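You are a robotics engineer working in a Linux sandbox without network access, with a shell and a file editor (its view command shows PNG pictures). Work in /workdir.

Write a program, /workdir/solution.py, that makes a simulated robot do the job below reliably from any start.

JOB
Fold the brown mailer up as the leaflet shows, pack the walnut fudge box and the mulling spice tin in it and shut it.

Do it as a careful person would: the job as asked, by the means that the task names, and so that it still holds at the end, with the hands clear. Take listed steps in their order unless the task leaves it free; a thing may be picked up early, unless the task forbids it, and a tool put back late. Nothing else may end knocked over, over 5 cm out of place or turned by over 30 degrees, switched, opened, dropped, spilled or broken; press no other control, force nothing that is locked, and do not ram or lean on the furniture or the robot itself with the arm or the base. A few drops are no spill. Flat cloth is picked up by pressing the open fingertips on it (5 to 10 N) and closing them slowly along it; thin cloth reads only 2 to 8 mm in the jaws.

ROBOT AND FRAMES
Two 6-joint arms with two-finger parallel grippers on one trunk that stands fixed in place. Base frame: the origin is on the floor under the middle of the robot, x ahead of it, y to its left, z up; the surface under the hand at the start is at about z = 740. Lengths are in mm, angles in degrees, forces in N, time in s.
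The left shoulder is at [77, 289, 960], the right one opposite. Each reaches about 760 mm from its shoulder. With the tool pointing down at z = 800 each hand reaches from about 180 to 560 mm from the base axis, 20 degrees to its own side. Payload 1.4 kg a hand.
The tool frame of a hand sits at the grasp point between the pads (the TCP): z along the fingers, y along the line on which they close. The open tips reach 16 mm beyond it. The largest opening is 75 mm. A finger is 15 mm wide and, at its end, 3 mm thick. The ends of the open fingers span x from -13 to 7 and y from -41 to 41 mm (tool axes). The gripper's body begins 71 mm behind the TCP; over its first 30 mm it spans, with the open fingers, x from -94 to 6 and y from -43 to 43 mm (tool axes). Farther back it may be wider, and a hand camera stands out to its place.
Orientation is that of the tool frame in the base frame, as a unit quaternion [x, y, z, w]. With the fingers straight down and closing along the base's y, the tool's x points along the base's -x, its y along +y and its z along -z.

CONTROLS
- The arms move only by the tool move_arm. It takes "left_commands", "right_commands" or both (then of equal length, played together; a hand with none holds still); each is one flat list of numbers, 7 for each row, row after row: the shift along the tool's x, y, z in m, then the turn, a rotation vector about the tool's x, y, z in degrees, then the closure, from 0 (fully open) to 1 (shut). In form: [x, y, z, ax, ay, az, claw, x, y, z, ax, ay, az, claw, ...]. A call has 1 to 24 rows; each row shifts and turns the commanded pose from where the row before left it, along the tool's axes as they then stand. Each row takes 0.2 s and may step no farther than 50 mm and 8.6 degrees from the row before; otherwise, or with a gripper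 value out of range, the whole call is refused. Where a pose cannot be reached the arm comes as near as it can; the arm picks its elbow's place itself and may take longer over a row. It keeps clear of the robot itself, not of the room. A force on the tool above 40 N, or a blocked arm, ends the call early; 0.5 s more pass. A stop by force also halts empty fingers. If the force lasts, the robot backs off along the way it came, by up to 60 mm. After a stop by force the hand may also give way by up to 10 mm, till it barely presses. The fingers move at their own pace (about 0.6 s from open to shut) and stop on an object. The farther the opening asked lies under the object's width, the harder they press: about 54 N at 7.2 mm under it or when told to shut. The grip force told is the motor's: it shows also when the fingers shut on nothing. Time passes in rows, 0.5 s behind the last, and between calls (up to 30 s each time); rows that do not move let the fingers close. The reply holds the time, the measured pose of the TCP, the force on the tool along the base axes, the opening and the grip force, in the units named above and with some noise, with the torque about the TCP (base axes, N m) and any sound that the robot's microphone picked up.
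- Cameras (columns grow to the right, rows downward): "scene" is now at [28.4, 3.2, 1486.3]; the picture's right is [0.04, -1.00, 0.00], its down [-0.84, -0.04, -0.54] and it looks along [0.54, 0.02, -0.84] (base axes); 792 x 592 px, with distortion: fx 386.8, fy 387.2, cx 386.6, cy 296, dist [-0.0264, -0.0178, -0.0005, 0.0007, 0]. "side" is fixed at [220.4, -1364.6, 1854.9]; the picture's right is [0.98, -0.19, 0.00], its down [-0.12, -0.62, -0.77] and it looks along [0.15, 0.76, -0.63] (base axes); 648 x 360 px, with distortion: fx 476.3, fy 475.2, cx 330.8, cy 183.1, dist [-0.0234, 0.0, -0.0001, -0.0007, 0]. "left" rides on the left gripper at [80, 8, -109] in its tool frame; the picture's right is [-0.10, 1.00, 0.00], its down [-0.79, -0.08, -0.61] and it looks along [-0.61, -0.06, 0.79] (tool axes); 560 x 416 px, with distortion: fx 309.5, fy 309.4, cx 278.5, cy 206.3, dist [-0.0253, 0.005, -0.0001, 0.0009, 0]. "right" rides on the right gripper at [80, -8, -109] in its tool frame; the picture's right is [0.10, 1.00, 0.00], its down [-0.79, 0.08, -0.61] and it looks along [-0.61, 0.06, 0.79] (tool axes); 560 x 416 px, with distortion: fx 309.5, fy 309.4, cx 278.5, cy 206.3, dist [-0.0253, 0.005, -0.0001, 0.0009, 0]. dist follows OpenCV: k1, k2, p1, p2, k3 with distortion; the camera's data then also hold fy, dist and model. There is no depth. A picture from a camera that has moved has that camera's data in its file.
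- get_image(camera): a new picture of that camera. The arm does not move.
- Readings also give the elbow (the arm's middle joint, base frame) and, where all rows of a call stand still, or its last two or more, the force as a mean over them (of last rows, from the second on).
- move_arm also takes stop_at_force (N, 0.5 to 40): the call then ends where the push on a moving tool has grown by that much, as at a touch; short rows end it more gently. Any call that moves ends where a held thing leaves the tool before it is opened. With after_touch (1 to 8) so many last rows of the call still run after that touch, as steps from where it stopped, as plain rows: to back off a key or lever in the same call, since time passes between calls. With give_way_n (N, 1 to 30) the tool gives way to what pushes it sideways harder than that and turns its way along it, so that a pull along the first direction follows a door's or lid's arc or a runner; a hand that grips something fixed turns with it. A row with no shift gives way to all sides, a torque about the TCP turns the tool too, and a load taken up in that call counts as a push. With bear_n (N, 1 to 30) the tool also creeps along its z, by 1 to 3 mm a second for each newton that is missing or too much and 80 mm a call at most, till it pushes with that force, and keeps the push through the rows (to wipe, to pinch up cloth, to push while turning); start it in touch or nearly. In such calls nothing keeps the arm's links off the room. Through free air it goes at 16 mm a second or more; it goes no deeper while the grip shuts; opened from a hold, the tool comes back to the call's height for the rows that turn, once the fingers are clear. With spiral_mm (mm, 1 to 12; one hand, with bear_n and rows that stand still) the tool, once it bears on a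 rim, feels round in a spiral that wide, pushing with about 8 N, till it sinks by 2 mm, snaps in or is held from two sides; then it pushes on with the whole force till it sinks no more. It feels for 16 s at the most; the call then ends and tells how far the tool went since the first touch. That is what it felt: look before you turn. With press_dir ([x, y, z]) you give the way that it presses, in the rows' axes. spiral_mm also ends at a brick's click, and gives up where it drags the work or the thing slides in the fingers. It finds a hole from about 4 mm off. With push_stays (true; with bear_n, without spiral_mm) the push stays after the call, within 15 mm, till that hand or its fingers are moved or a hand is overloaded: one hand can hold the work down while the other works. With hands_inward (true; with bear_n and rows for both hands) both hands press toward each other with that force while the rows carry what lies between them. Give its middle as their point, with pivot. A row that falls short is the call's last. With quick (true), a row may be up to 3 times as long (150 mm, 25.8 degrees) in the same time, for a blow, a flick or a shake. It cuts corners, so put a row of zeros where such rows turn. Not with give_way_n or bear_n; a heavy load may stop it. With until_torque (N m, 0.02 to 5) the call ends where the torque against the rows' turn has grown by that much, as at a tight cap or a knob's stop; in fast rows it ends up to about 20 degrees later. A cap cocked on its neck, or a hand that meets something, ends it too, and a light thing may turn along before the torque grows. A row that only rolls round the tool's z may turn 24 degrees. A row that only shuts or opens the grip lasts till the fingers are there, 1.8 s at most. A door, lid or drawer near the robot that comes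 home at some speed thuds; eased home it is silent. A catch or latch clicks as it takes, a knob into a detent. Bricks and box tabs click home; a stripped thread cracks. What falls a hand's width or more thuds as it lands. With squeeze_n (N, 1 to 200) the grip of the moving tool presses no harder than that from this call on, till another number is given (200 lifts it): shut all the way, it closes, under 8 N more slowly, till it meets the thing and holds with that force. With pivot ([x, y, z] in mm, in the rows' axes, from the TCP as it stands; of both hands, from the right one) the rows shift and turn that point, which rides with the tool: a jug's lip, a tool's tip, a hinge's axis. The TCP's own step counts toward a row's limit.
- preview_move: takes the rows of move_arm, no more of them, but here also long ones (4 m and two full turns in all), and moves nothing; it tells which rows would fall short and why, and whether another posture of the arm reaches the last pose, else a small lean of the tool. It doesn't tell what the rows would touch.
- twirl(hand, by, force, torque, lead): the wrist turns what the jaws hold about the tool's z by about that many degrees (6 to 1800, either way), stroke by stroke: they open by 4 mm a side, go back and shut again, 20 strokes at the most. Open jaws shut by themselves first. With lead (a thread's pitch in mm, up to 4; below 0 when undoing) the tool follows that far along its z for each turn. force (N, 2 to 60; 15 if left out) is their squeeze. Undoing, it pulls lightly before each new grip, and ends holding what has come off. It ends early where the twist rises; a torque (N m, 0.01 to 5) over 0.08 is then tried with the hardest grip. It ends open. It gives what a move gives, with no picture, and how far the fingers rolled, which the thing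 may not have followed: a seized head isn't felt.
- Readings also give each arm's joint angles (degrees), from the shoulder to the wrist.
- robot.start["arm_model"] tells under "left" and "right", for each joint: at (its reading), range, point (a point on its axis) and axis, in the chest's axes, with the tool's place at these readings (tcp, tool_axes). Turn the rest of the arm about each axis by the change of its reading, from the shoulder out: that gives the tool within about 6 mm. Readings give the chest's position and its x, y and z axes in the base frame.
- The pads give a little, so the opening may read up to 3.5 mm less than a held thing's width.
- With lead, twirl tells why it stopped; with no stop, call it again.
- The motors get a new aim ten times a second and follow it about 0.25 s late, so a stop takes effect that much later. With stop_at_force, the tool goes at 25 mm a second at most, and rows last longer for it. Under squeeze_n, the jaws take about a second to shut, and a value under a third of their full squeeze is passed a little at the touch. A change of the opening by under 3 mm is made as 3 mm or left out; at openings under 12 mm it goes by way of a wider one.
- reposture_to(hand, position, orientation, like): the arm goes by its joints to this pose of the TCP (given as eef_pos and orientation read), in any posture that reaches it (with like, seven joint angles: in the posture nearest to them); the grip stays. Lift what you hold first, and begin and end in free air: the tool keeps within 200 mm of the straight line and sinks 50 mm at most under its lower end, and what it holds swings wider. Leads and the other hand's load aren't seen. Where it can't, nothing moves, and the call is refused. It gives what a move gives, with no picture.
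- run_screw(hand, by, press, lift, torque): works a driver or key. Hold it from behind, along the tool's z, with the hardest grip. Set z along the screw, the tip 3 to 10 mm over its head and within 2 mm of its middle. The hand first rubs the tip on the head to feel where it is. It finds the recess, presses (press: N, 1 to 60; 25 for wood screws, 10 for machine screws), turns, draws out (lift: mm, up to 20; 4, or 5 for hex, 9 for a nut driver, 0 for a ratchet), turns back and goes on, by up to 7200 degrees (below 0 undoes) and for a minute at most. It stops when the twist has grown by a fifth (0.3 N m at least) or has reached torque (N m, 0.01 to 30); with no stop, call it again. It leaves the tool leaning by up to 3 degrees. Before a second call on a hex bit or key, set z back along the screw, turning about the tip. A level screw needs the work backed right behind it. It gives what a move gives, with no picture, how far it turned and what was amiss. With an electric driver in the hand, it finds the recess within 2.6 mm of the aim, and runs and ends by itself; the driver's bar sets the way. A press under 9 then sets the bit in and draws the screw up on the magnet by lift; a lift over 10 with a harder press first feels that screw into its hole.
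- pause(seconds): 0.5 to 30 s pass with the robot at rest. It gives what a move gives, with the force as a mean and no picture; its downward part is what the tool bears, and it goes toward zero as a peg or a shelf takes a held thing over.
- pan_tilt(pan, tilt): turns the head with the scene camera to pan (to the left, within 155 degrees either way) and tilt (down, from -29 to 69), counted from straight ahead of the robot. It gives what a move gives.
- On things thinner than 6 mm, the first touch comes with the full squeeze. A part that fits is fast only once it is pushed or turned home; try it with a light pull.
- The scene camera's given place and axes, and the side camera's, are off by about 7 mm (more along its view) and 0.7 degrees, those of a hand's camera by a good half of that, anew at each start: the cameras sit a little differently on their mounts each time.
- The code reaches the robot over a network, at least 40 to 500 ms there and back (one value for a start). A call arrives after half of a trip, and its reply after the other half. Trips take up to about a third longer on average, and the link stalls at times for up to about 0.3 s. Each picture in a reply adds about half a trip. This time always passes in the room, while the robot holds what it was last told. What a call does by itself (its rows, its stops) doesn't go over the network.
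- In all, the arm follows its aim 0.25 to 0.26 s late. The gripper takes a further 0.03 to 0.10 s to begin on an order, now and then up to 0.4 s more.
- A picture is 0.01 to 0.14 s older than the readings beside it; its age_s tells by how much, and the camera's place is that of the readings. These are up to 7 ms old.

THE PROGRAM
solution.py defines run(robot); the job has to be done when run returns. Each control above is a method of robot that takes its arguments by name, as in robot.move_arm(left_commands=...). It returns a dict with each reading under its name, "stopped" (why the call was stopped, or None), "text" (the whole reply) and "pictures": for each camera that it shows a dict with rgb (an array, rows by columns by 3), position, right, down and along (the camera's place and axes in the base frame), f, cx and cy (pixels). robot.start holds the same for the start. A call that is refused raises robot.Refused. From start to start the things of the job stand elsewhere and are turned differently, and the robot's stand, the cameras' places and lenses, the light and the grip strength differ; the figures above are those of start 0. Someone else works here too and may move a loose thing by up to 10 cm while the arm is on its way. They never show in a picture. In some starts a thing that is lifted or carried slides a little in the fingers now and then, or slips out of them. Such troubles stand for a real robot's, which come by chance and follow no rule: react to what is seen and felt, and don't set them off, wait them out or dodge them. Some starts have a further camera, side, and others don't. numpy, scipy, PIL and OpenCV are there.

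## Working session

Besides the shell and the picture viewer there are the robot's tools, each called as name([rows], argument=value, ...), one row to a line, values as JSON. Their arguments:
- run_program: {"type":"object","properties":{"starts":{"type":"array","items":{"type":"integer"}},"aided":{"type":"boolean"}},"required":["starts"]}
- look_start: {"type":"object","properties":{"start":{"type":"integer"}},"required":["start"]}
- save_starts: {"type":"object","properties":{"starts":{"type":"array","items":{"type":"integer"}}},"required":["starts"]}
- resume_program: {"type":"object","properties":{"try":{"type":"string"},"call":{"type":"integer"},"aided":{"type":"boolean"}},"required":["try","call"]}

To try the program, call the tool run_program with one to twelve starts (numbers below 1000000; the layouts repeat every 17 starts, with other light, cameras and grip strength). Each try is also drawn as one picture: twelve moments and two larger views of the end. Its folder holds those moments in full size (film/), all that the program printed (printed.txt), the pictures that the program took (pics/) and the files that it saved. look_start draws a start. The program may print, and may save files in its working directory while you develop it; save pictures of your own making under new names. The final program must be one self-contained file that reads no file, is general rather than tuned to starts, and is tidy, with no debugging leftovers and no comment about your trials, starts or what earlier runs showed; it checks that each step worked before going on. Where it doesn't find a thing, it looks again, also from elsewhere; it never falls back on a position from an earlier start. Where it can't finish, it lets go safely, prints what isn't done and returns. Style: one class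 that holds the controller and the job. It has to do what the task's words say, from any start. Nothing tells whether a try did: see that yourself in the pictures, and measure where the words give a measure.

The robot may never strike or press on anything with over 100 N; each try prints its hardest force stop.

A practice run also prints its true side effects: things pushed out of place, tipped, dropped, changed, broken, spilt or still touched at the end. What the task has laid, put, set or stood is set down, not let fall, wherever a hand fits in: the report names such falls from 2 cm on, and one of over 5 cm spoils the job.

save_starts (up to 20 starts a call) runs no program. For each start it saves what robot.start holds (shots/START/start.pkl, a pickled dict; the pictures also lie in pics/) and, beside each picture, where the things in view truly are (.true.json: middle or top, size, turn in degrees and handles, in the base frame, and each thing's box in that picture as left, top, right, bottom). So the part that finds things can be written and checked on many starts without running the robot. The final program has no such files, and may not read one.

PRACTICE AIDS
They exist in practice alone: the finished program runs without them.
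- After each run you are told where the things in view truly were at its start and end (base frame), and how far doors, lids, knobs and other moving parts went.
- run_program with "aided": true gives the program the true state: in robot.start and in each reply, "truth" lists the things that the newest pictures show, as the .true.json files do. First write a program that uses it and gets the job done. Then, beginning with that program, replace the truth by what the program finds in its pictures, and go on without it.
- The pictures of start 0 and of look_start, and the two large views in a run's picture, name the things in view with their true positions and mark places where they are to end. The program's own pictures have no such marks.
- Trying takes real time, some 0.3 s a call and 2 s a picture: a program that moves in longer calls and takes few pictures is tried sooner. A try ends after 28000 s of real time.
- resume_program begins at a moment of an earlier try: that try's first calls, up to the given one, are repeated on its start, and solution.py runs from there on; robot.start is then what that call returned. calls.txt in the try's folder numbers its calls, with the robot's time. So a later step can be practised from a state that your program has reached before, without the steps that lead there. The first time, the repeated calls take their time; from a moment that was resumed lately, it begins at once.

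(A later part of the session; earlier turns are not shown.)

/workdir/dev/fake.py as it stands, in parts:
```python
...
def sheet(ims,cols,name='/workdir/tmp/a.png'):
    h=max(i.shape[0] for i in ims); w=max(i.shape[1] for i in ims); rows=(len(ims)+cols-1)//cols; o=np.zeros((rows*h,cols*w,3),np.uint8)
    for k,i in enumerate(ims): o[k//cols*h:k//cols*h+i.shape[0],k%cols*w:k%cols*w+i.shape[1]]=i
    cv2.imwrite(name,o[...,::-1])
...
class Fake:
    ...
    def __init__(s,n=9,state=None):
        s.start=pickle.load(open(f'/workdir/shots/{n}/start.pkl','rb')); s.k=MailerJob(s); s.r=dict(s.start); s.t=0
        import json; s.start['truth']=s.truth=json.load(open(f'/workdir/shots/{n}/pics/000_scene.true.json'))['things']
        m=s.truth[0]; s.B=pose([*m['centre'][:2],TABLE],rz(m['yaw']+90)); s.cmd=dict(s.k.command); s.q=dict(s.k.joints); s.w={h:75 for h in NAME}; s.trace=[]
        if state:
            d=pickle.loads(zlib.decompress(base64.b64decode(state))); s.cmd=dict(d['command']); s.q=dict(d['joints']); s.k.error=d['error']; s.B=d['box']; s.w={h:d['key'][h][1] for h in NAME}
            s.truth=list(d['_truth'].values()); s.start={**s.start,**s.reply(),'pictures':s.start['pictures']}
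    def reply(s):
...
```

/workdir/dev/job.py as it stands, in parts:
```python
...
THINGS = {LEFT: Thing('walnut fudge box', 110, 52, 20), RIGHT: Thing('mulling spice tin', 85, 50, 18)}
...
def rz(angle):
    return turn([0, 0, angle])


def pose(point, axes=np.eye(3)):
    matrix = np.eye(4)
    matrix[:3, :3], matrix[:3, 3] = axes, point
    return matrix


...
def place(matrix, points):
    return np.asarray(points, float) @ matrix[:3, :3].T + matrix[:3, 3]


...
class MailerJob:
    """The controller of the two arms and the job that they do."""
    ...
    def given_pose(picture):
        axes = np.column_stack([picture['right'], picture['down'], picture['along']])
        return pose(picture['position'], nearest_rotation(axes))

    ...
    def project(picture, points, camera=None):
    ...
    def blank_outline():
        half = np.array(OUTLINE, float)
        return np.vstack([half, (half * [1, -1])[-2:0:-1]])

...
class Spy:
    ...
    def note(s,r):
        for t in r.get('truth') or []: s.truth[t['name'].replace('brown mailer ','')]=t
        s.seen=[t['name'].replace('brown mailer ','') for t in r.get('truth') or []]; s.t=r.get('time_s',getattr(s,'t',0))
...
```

View /workdir/tmp/a.png

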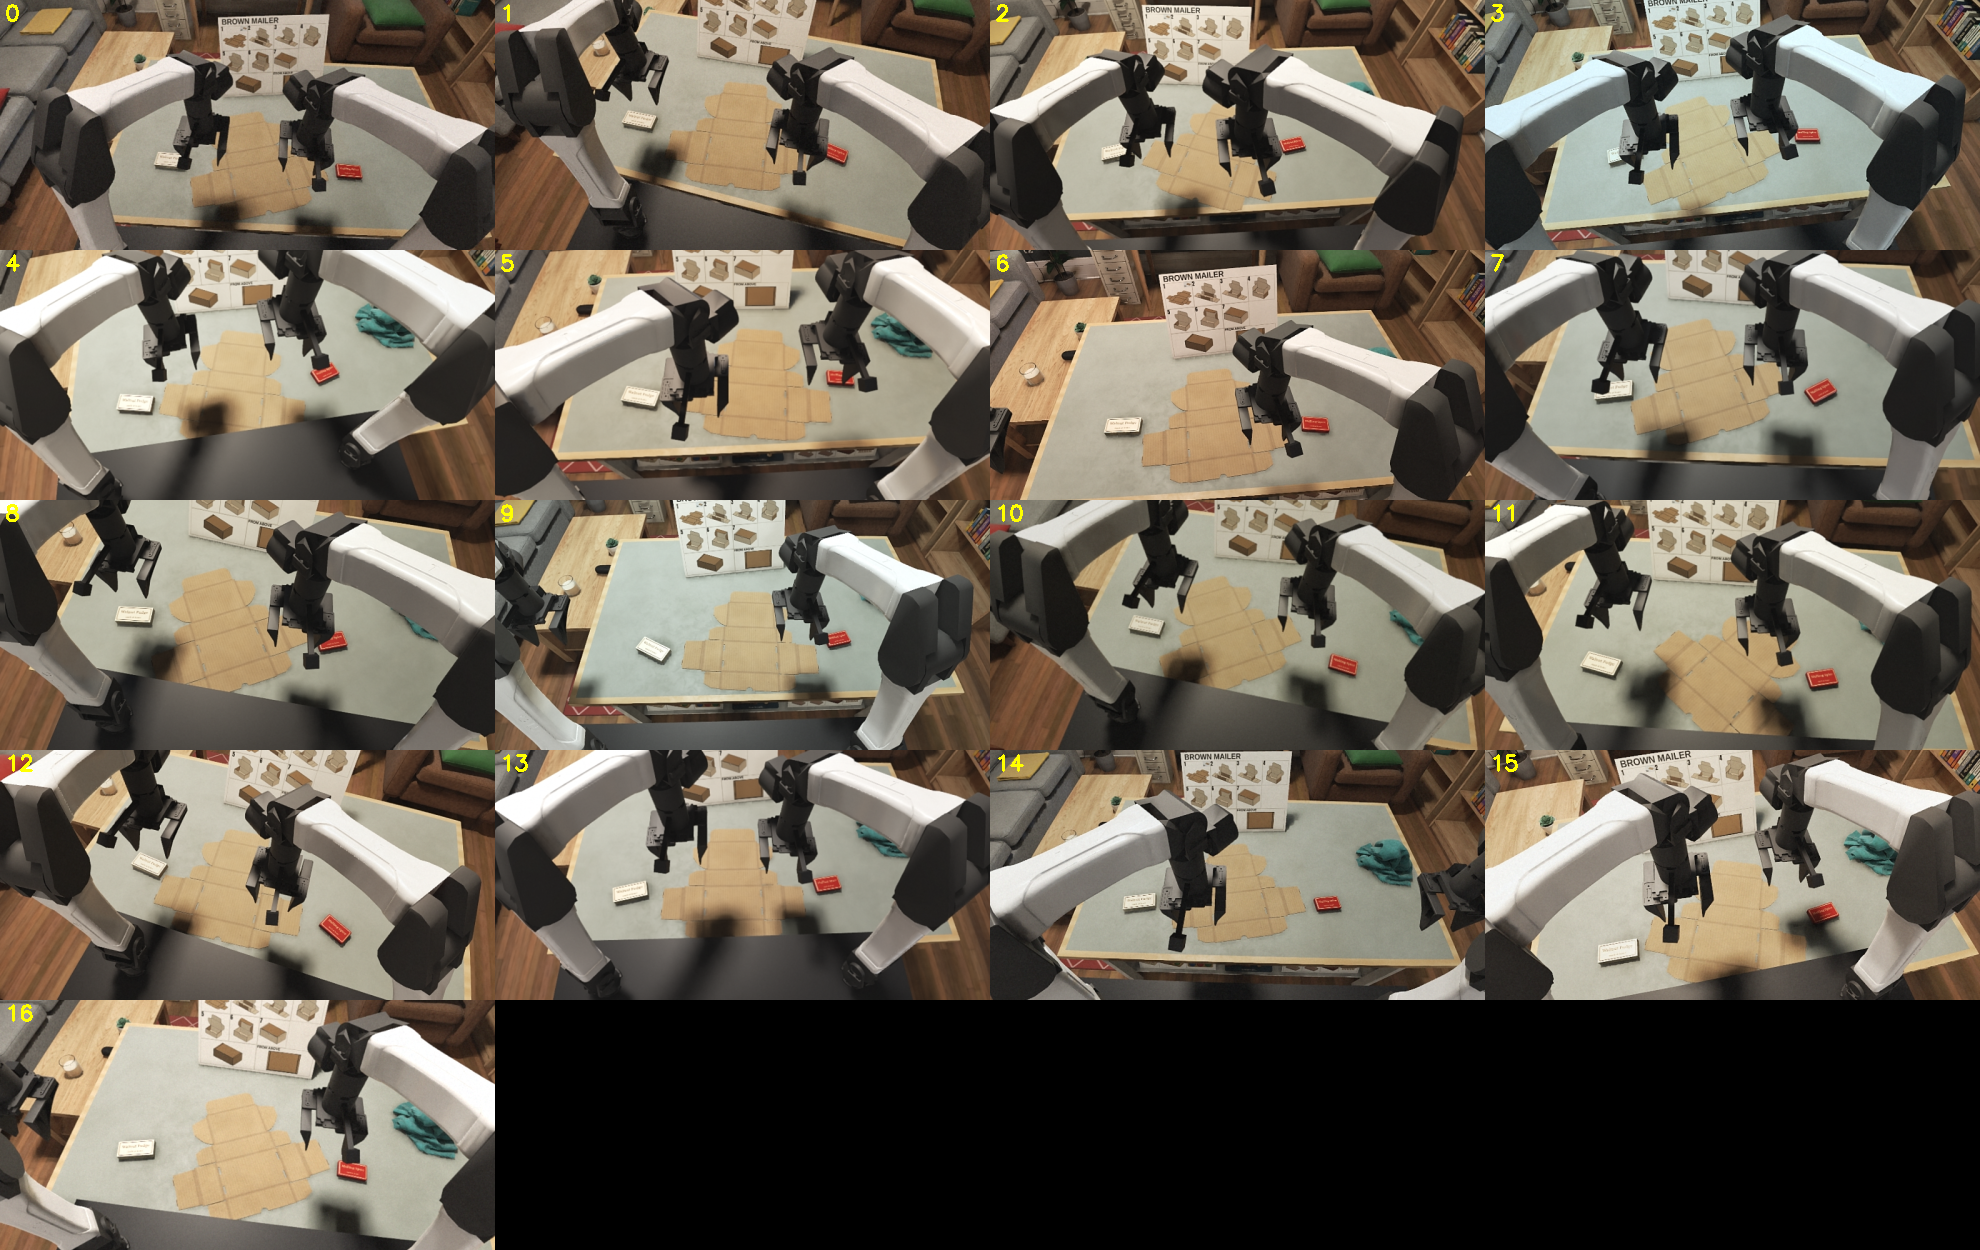

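```bash
cd /workdir && grep -n -A9 "^124 off" runs/054_start4/printed.txt | cut -c1-170; cat > dev/t17.py <<'E'
from fake import *
import json
ims=[]
for n in range(17):
    f=Fake(n); j=f.k; p=dict(f.start['pictures']['scene']); p['pose']=j.given_pose(p)
    X,Y=np.meshgrid(np.arange(950,100,-3.),np.arange(720,-720,-3.),indexing='ij'); px=j.project(p,np.stack([X,Y,X*0+740],-1)).astype(np.float32)
    im=cv2.remap(p['rgb'],px[...,0],px[...,1],cv2.INTER_LINEAR)
    def poly(P,c): cv2.polylines(im,[np.c_[(720-P[:,1])/3,(950-P[:,0])/3].round().astype(np.int32)],True,c,1)
    x0=f.B[0,3]; o=j.blank_outline(); poly(o+[np.clip(380,x0-90,x0+75),0],(0,0,255))
    for s in (1,-1): poly(np.array([[305,364*s],[415,364*s],[415,416*s],[305,416*s]]),(255,0,255))
    cv2.putText(im,'%d x0=%d'%(n,x0),(5,20),0,.6,(255,255,0),2); ims.append(im)
sheet(ims,4)
E
cd dev && python3 t17.py
```

```text
33:124 off box [347.0, 2.0, 742.0] -90.0 0 bw=66 fw=129 lfe=-6 lwt=1 lid=0 rbe=2 rfe=-2 rlw=-10 row=0
34-     l [-59.4,117.0,7.3] F[-2,-3,12] w7 g0 r [-62.5,-40.2,118.8] F[0,0,-1] w0 g0
35-125 loose box [348.0, 6.0, 741.0] -91.0 0 bw=66 fw=83 lfe=-1 lwt=1 lid=0 rbe=2 rfe=-2 rlw=-10
36-     l [-55.8,114.8,6.2]/[-109.5,114.0,47.4] F[0,0,0] w65 g0 r [-62.6,-45.1,118.9] F[0,0,0] w0 g0
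37-128 parked (bw~[65, 68, 65, 65]) box [337.0, 38.0, 741.0] -96.0 0 lfe=-2 llw=-10 lwt=1 rbe=2 rfe=-2 rlw=-10 rwt=0
38-== w-1: call 129 t=299.4 cpu=2
39-137 steady box [400.0, 1.0, 741.0] -90.0 0 bw=66 fw=86 lfe=-1 rbe=2 rfe=-2 rlw=-10 rwt=0
40-     r [-59.4,-48.4,20.3] F[-2,-3,12] w2 g31
41-139 ear box [400.0, 1.0, 741.0] -90.0 0 bw=62 fw=86 lbe=155 lfe=-1 llw=-10 lwt=1 rfe=-2 rwt=0
42-     l [42.1,59.0,21.5] F[-2,2,4] w0 g0
```

View /workdir/tmp/a.png

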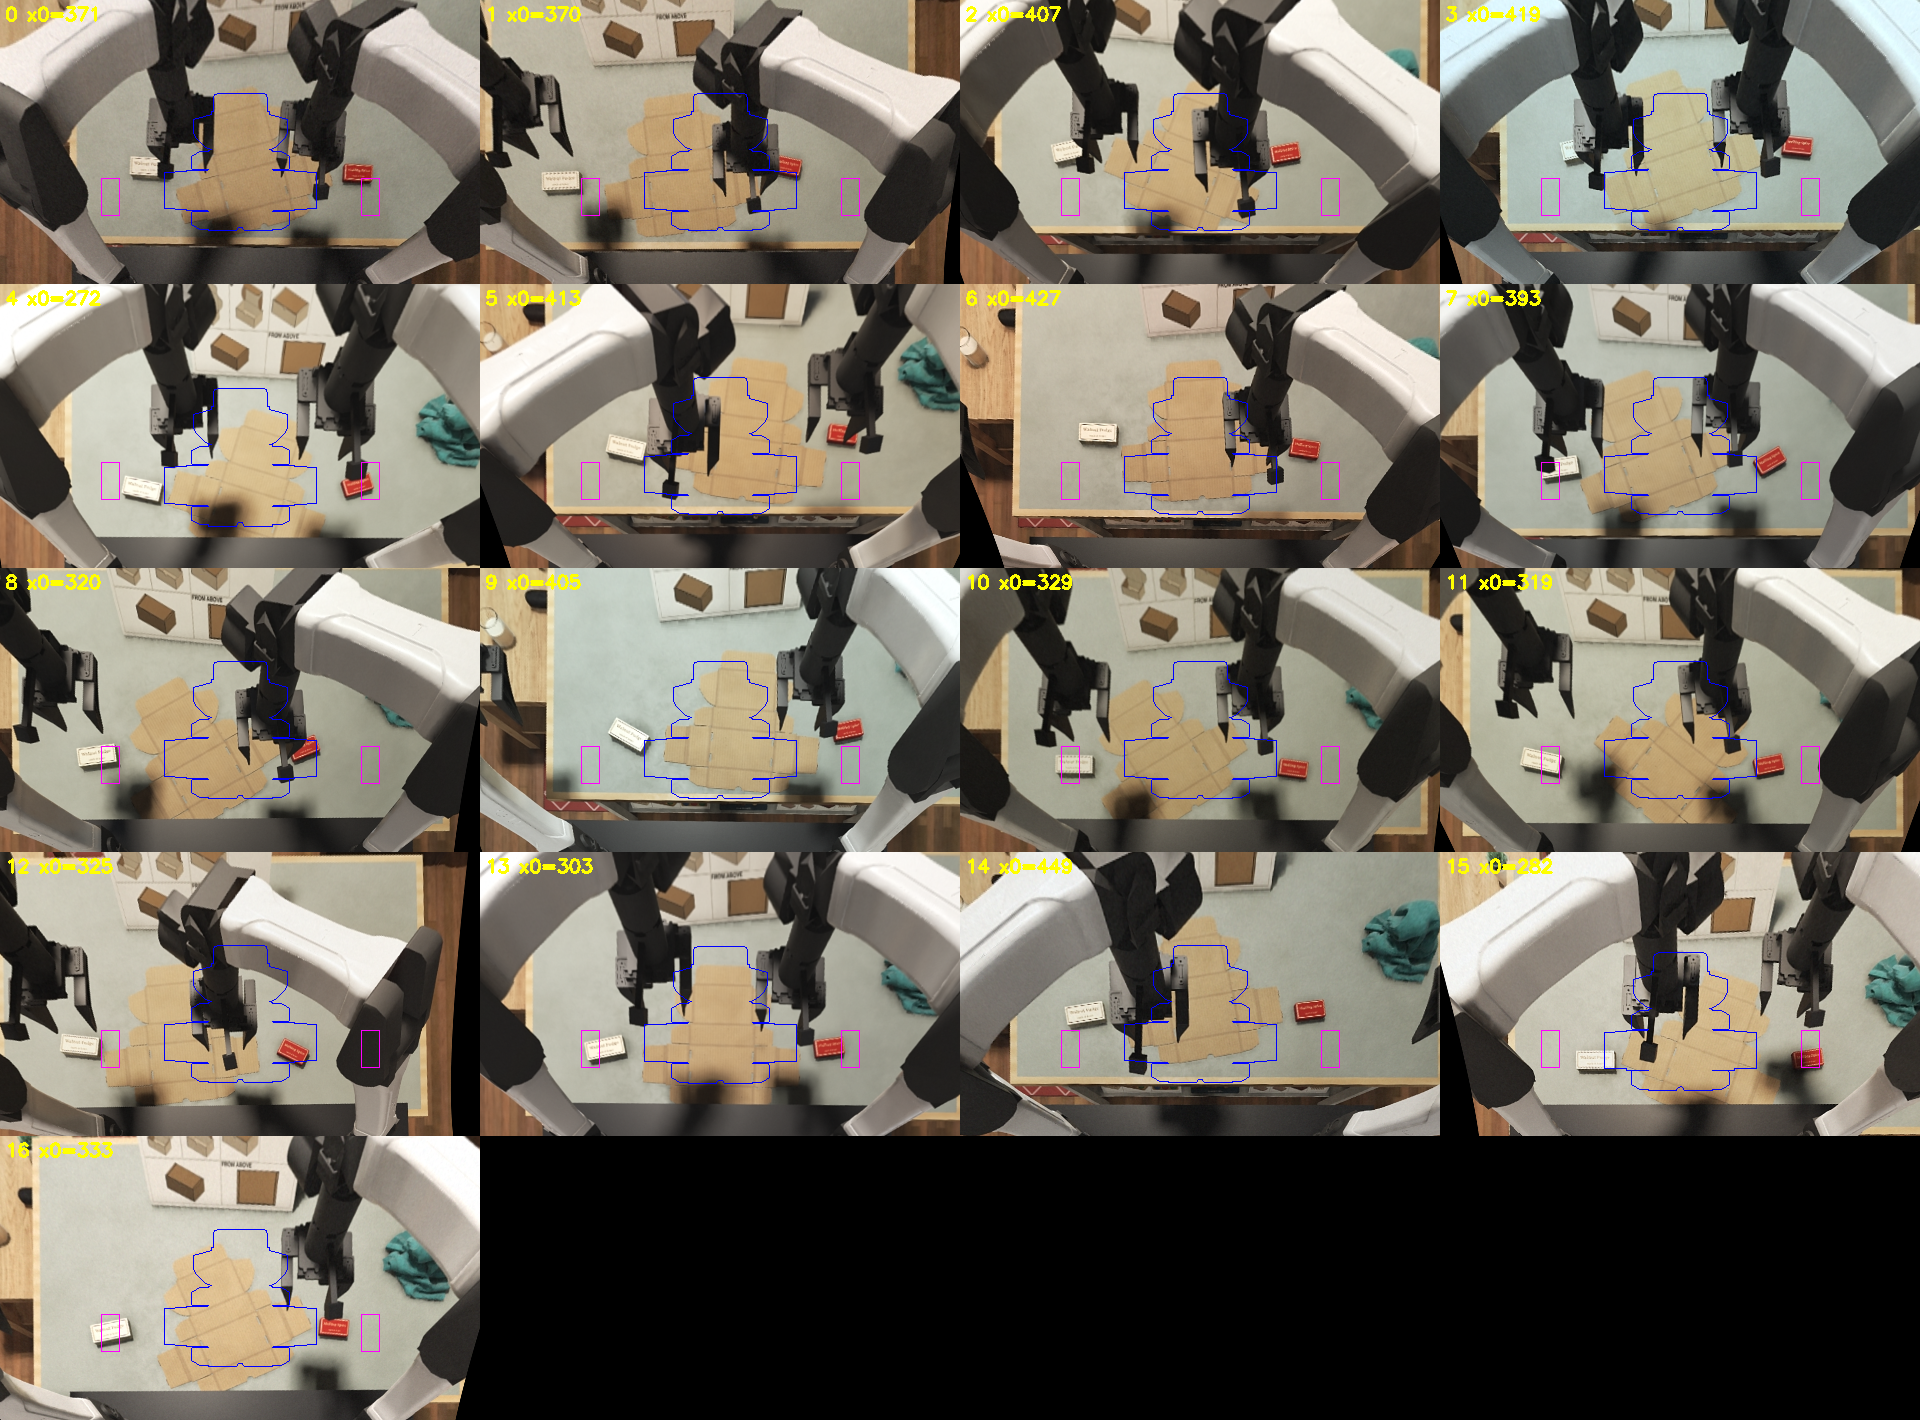

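```bash
cd /workdir && python3 - <<'E'
import pickle,cv2,numpy as np
ims=[]
for r,idx in (('054_start4',(1,2,3,4,5)),('036_start9',(0,1)),('038_start9',None),('041_start9',None),('044_start9',None),('052_start9',None),('053_start9',None),('056_start4',(2,3))):
    P=pickle.load(open(f'runs/{r}/pics.pkl','rb')); P=[p for p in P if p['hand'] is None]
    for i in (idx or (len(P)-1,)):
        p=P[i]; import sys; sys.path.insert(0,'dev')
        from job import *
        c=MailerJob.project(p,np.array([*p['truth']['brown mailer']['centre'][:2],790.])+[20,0,0]).astype(int)
        im=cv2.resize(p['rgb'][c[1]-85:c[1]+75,c[0]-120:c[0]+120],None,fx=2,fy=2,interpolation=cv2.INTER_CUBIC); cv2.putText(im,f'{r} {i} n={p["n"]}',(5,15),0,.5,(255,0,0),1); ims.append(im)
ims+=[ims[0]*0]*(-len(ims)%4)
cv2.imwrite('tmp/a.png',np.vstack([np.hstack(ims[k:k+4]) for k in range(0,len(ims),4)])[...,::-1])
E
```

```text
(no output)
```

View /workdir/tmp/a.png

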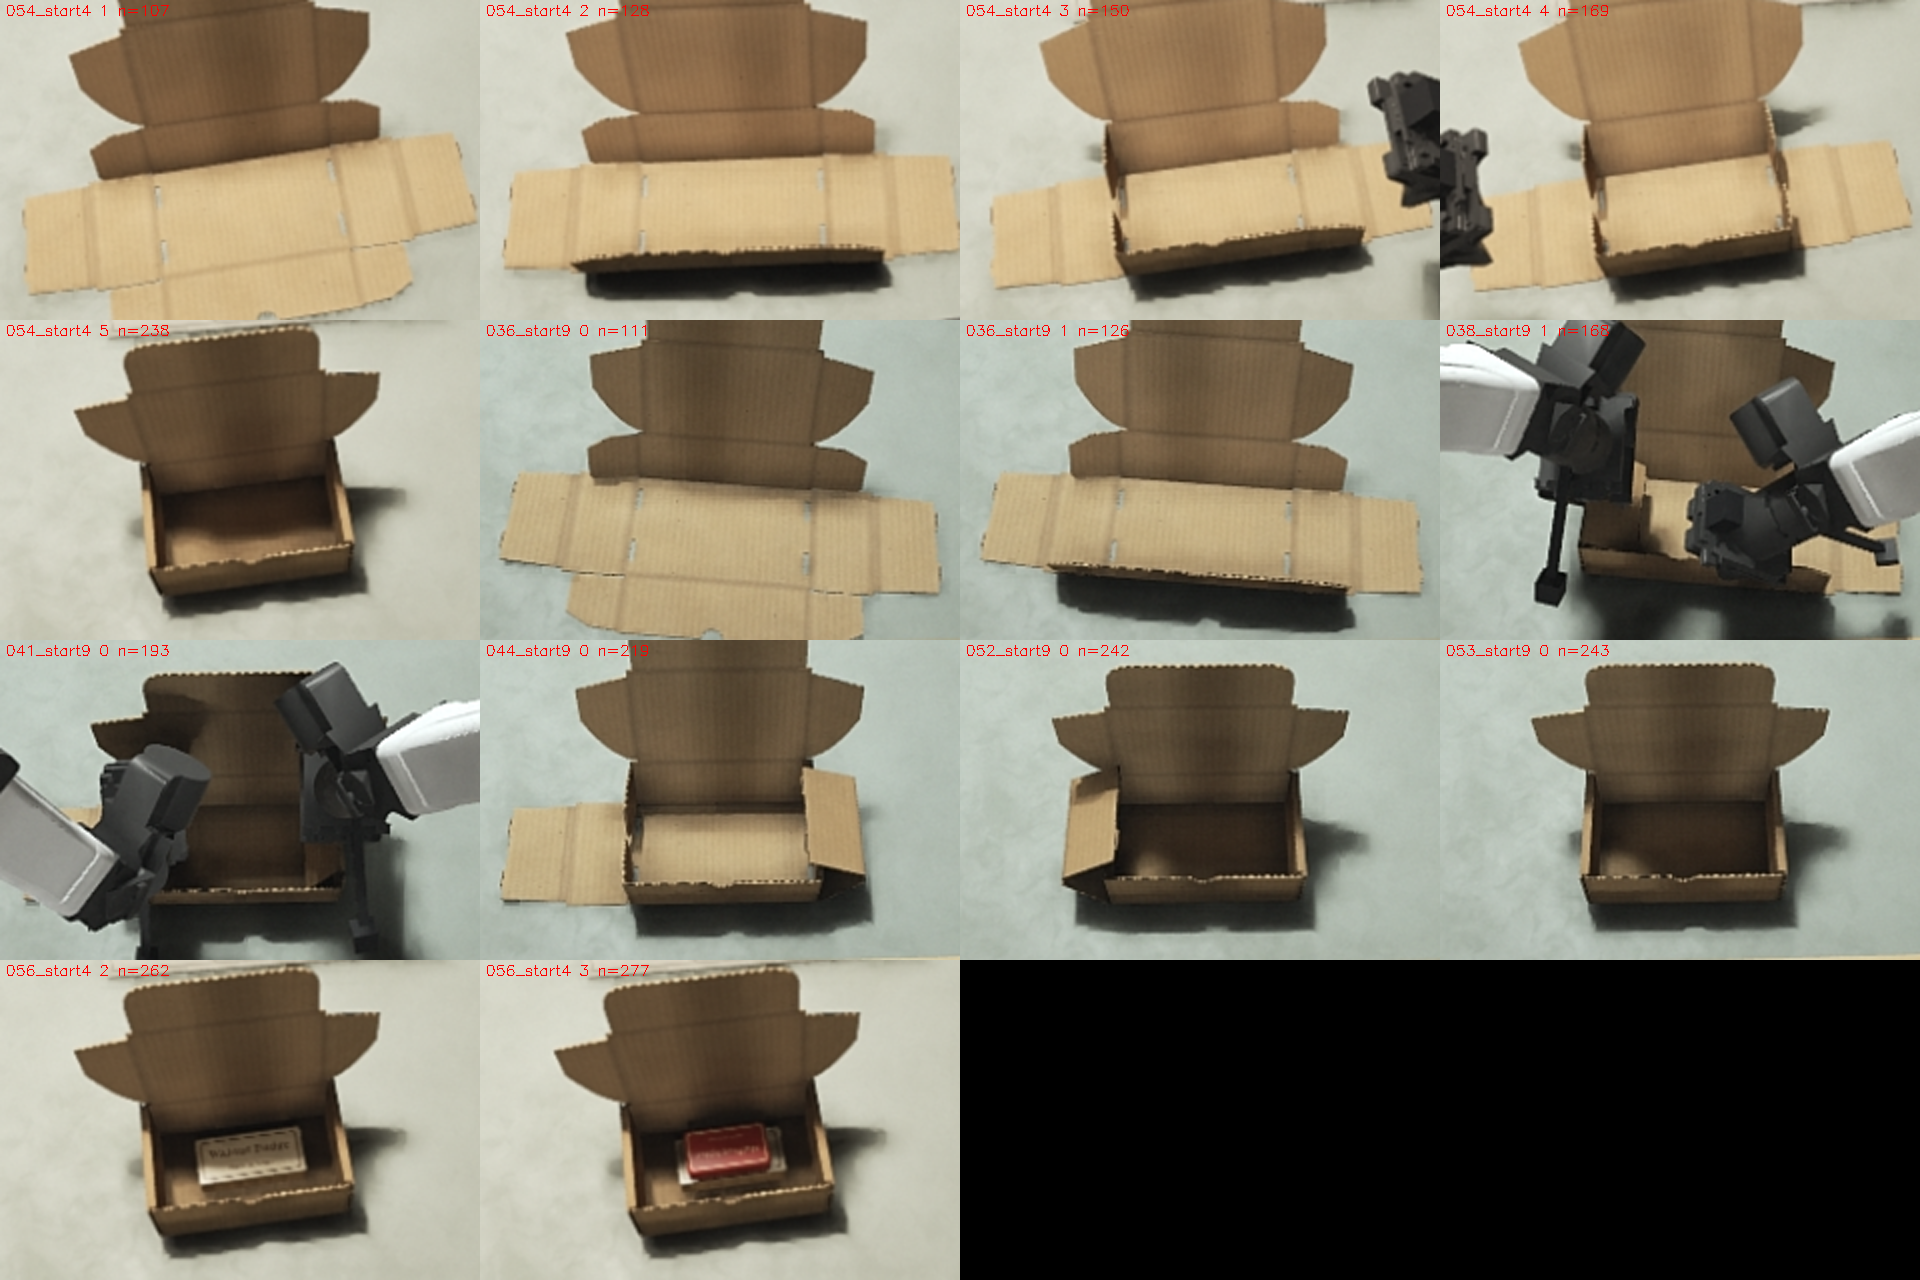

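```bash
cd /workdir && cat > dev/t18.py <<'E'
from fake import *
np.set_printoptions(precision=2,suppress=True,linewidth=200)
for n in range(17):
    f=Fake(n); j=f.k; p=dict(f.start['pictures']['scene']); p['pose']=j.given_pose(p); T={t['name']:t for t in f.truth}
    sm=gaussian_filter(p['rgb'].astype(np.float32),(.7,.7,0))
    def samp(P): px=j.project(p,P).reshape(-1,2); return np.stack([map_coordinates(sm[...,k],[px[:,1],px[:,0]],order=1) for k in range(3)],-1)
    g=lambda a,b,z:np.stack(np.meshgrid(np.linspace(-a,a,15),np.linspace(-b,b,15),[z]),-1).reshape(-1,3)
    out=[]
    for t in THINGS.values():
        if t.name not in T: out.append('-'); continue
        m=T[t.name]; M=pose([*m['centre'][:2],740],rz(m['yaw'])); c=np.median(samp(place(M,g(15,30,t.height))),0); ring=samp(place(M,np.vstack([g(60,5,0)+[0,80,0],g(60,5,0)-[0,80,0],g(5,60,0)+[55,0,0]])));tb=np.percentile(ring,65,0)
        d=np.log(c+6)-np.log(tb+6); out.append(f"L{d.mean():5.2f} rg{d[0]-d[1]:5.2f} rb{d[0]-d[2]:5.2f}")
    d=np.log(np.median(samp(place(f.B,g(50,80,3))),0)+6)-np.log(tb+6)
    print(n,tb.round(),out,f"card L{d.mean():5.2f} rg{d[0]-d[1]:5.2f} rb{d[0]-d[2]:5.2f}",round(p['f']),T[t.name].get('size'))
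E
cd dev && python3 t18.py
```

```text
0 [145. 140. 124.] ['L 0.20 rg 0.05 rb 0.07', 'L-0.61 rg 0.97 rb 1.03'] card L-0.01 rg 0.16 rb 0.36 387 [85.0, 50.0, 18.0]
1 [164. 158. 138.] ['L 0.17 rg 0.04 rb 0.07', 'L-0.56 rg 0.92 rb 1.02'] card L-0.05 rg 0.15 rb 0.36 401 [85.0, 50.0, 18.0]
2 [177. 174. 155.] ['L 0.18 rg 0.04 rb 0.05', 'L-0.56 rg 0.88 rb 0.97'] card L-0.04 rg 0.14 rb 0.34 384 [85.0, 50.0, 18.0]
3 [170. 185. 175.] ['L-1.35 rg 0.12 rb 0.12', 'L-0.64 rg 0.93 rb 1.06'] card L-0.03 rg 0.12 rb 0.31 401 [85.0, 50.0, 18.0]
4 [184. 182. 164.] ['L 0.16 rg 0.02 rb 0.02', 'L-0.74 rg 1.12 rb 1.20'] card L-0.15 rg 0.17 rb 0.40 384 [85.0, 50.0, 18.0]
5 [175. 169. 146.] ['L 0.20 rg 0.02 rb 0.02', 'L-0.88 rg 0.55 rb 0.63'] card L-0.03 rg 0.15 rb 0.36 432 [85.0, 50.0, 18.0]
6 [163. 154. 136.] ['L 0.18 rg 0.03 rb 0.05', 'L-0.51 rg 0.81 rb 0.91'] card L-0.01 rg 0.15 rb 0.36 431 [85.0, 50.0, 18.0]
7 [154. 157. 143.] ['L 0.08 rg 0.04 rb 0.07', 'L-0.37 rg 0.66 rb 0.75'] card L 0.03 rg 0.16 rb 0.35 440 [85.0, 50.0, 18.0]
8 [159. 157. 138.] ['L 0.19 rg 0.04 rb 0.06', 'L-0.72 rg 0.85 rb 0.95'] card L-0.00 rg 0.16 rb 0.37 431 [85.0, 50.0, 18.0]
9 [164. 174. 161.] ['L 0.20 rg 0.05 rb 0.06', 'L-0.55 rg 0.89 rb 1.00'] card L 0.00 rg 0.16 rb 0.35 389 [85.0, 50.0, 18.0]
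10 [152. 149. 128.] ['L 0.15 rg 0.05 rb 0.06', 'L-0.58 rg 0.93 rb 0.99'] card L 0.01 rg 0.12 rb 0.31 398 [85.0, 50.0, 18.0]
11 [161. 160. 139.] ['L 0.19 rg 0.04 rb 0.05', 'L-0.60 rg 0.94 rb 1.05'] card L-0.03 rg 0.16 rb 0.38 428 [85.0, 50.0, 18.0]
12 [180. 175. 156.] ['L 0.14 rg 0.03 rb 0.05', 'L-0.46 rg 0.73 rb 0.79'] card L-0.03 rg 0.12 rb 0.31 415 [85.0, 50.0, 18.0]
13 [160. 158. 144.] ['L 0.19 rg 0.04 rb 0.07', 'L-0.57 rg 0.96 rb 1.06'] card L-0.03 rg 0.18 rb 0.39 383 [85.0, 50.0, 18.0]
14 [160. 158. 143.] ['L 0.19 rg 0.04 rb 0.06', 'L-0.69 rg 0.98 rb 1.10'] card L-0.02 rg 0.14 rb 0.34 388 [85.0, 50.0, 18.0]
15 [188. 181. 163.] ['L 0.11 rg 0.02 rb 0.03', 'L-1.37 rg 0.83 rb 0.92'] card L-0.06 rg 0.10 rb 0.30 420 [85.0, 50.0, 18.0]
16 [183. 181. 164.] ['L 0.17 rg 0.02 rb 0.02', 'L-0.58 rg 0.97 rb 1.09'] card L 0.01 rg 0.14 rb 0.32 428 [85.0, 50.0, 18.0]
```

```bash
cd /workdir; ls; ls src dev; wc -l src/*
```

```text
dev
pics
runs
shots
solution.py
src
src_060
start0
tmp
dev:
a1.py
a2.py
a3.py
a4.py
a5.py
a6.py
a7.py
a8.py
a9.py
e10.py
e11.py
e12.py
e13.py
e14.py
e15.py
e16.py
e17.py
e18.py
e19.py
e2.py
e20.py
e21.py
e22.py
e23.py
e24.py
e25.py
e26.py
e27.py
e28.py
e29.py
e3.py
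e30.py
e31.py
e32.py
e33.py
e4.py
e5.py
e6.py
e7.py
e8.py
e9.py
fake.py
fit.py
geo.py
harness.py
job.py
lib.py
mk.sh
sheet.py
t1.py
t10.py
t11.py
t12.py
t13.py
t14.py
t15.py
t16.py
t17.py
t18.py
t2.py
t3.py
t4.py
t5.py
t6.py
t7.py
t8.py
t9.py
vis.py

src:
0_head.py
1_arm.py
2_see.py
3_cal.py
4_things.py
5_fold.py
6_sides.py
7_lid.py
  176 src/0_head.py
  218 src/1_arm.py
   85 src/2_see.py
   94 src/3_cal.py
   64 src/4_things.py
   84 src/5_fold.py
  147 src/6_sides.py
  131 src/7_lid.py
  999 total
```

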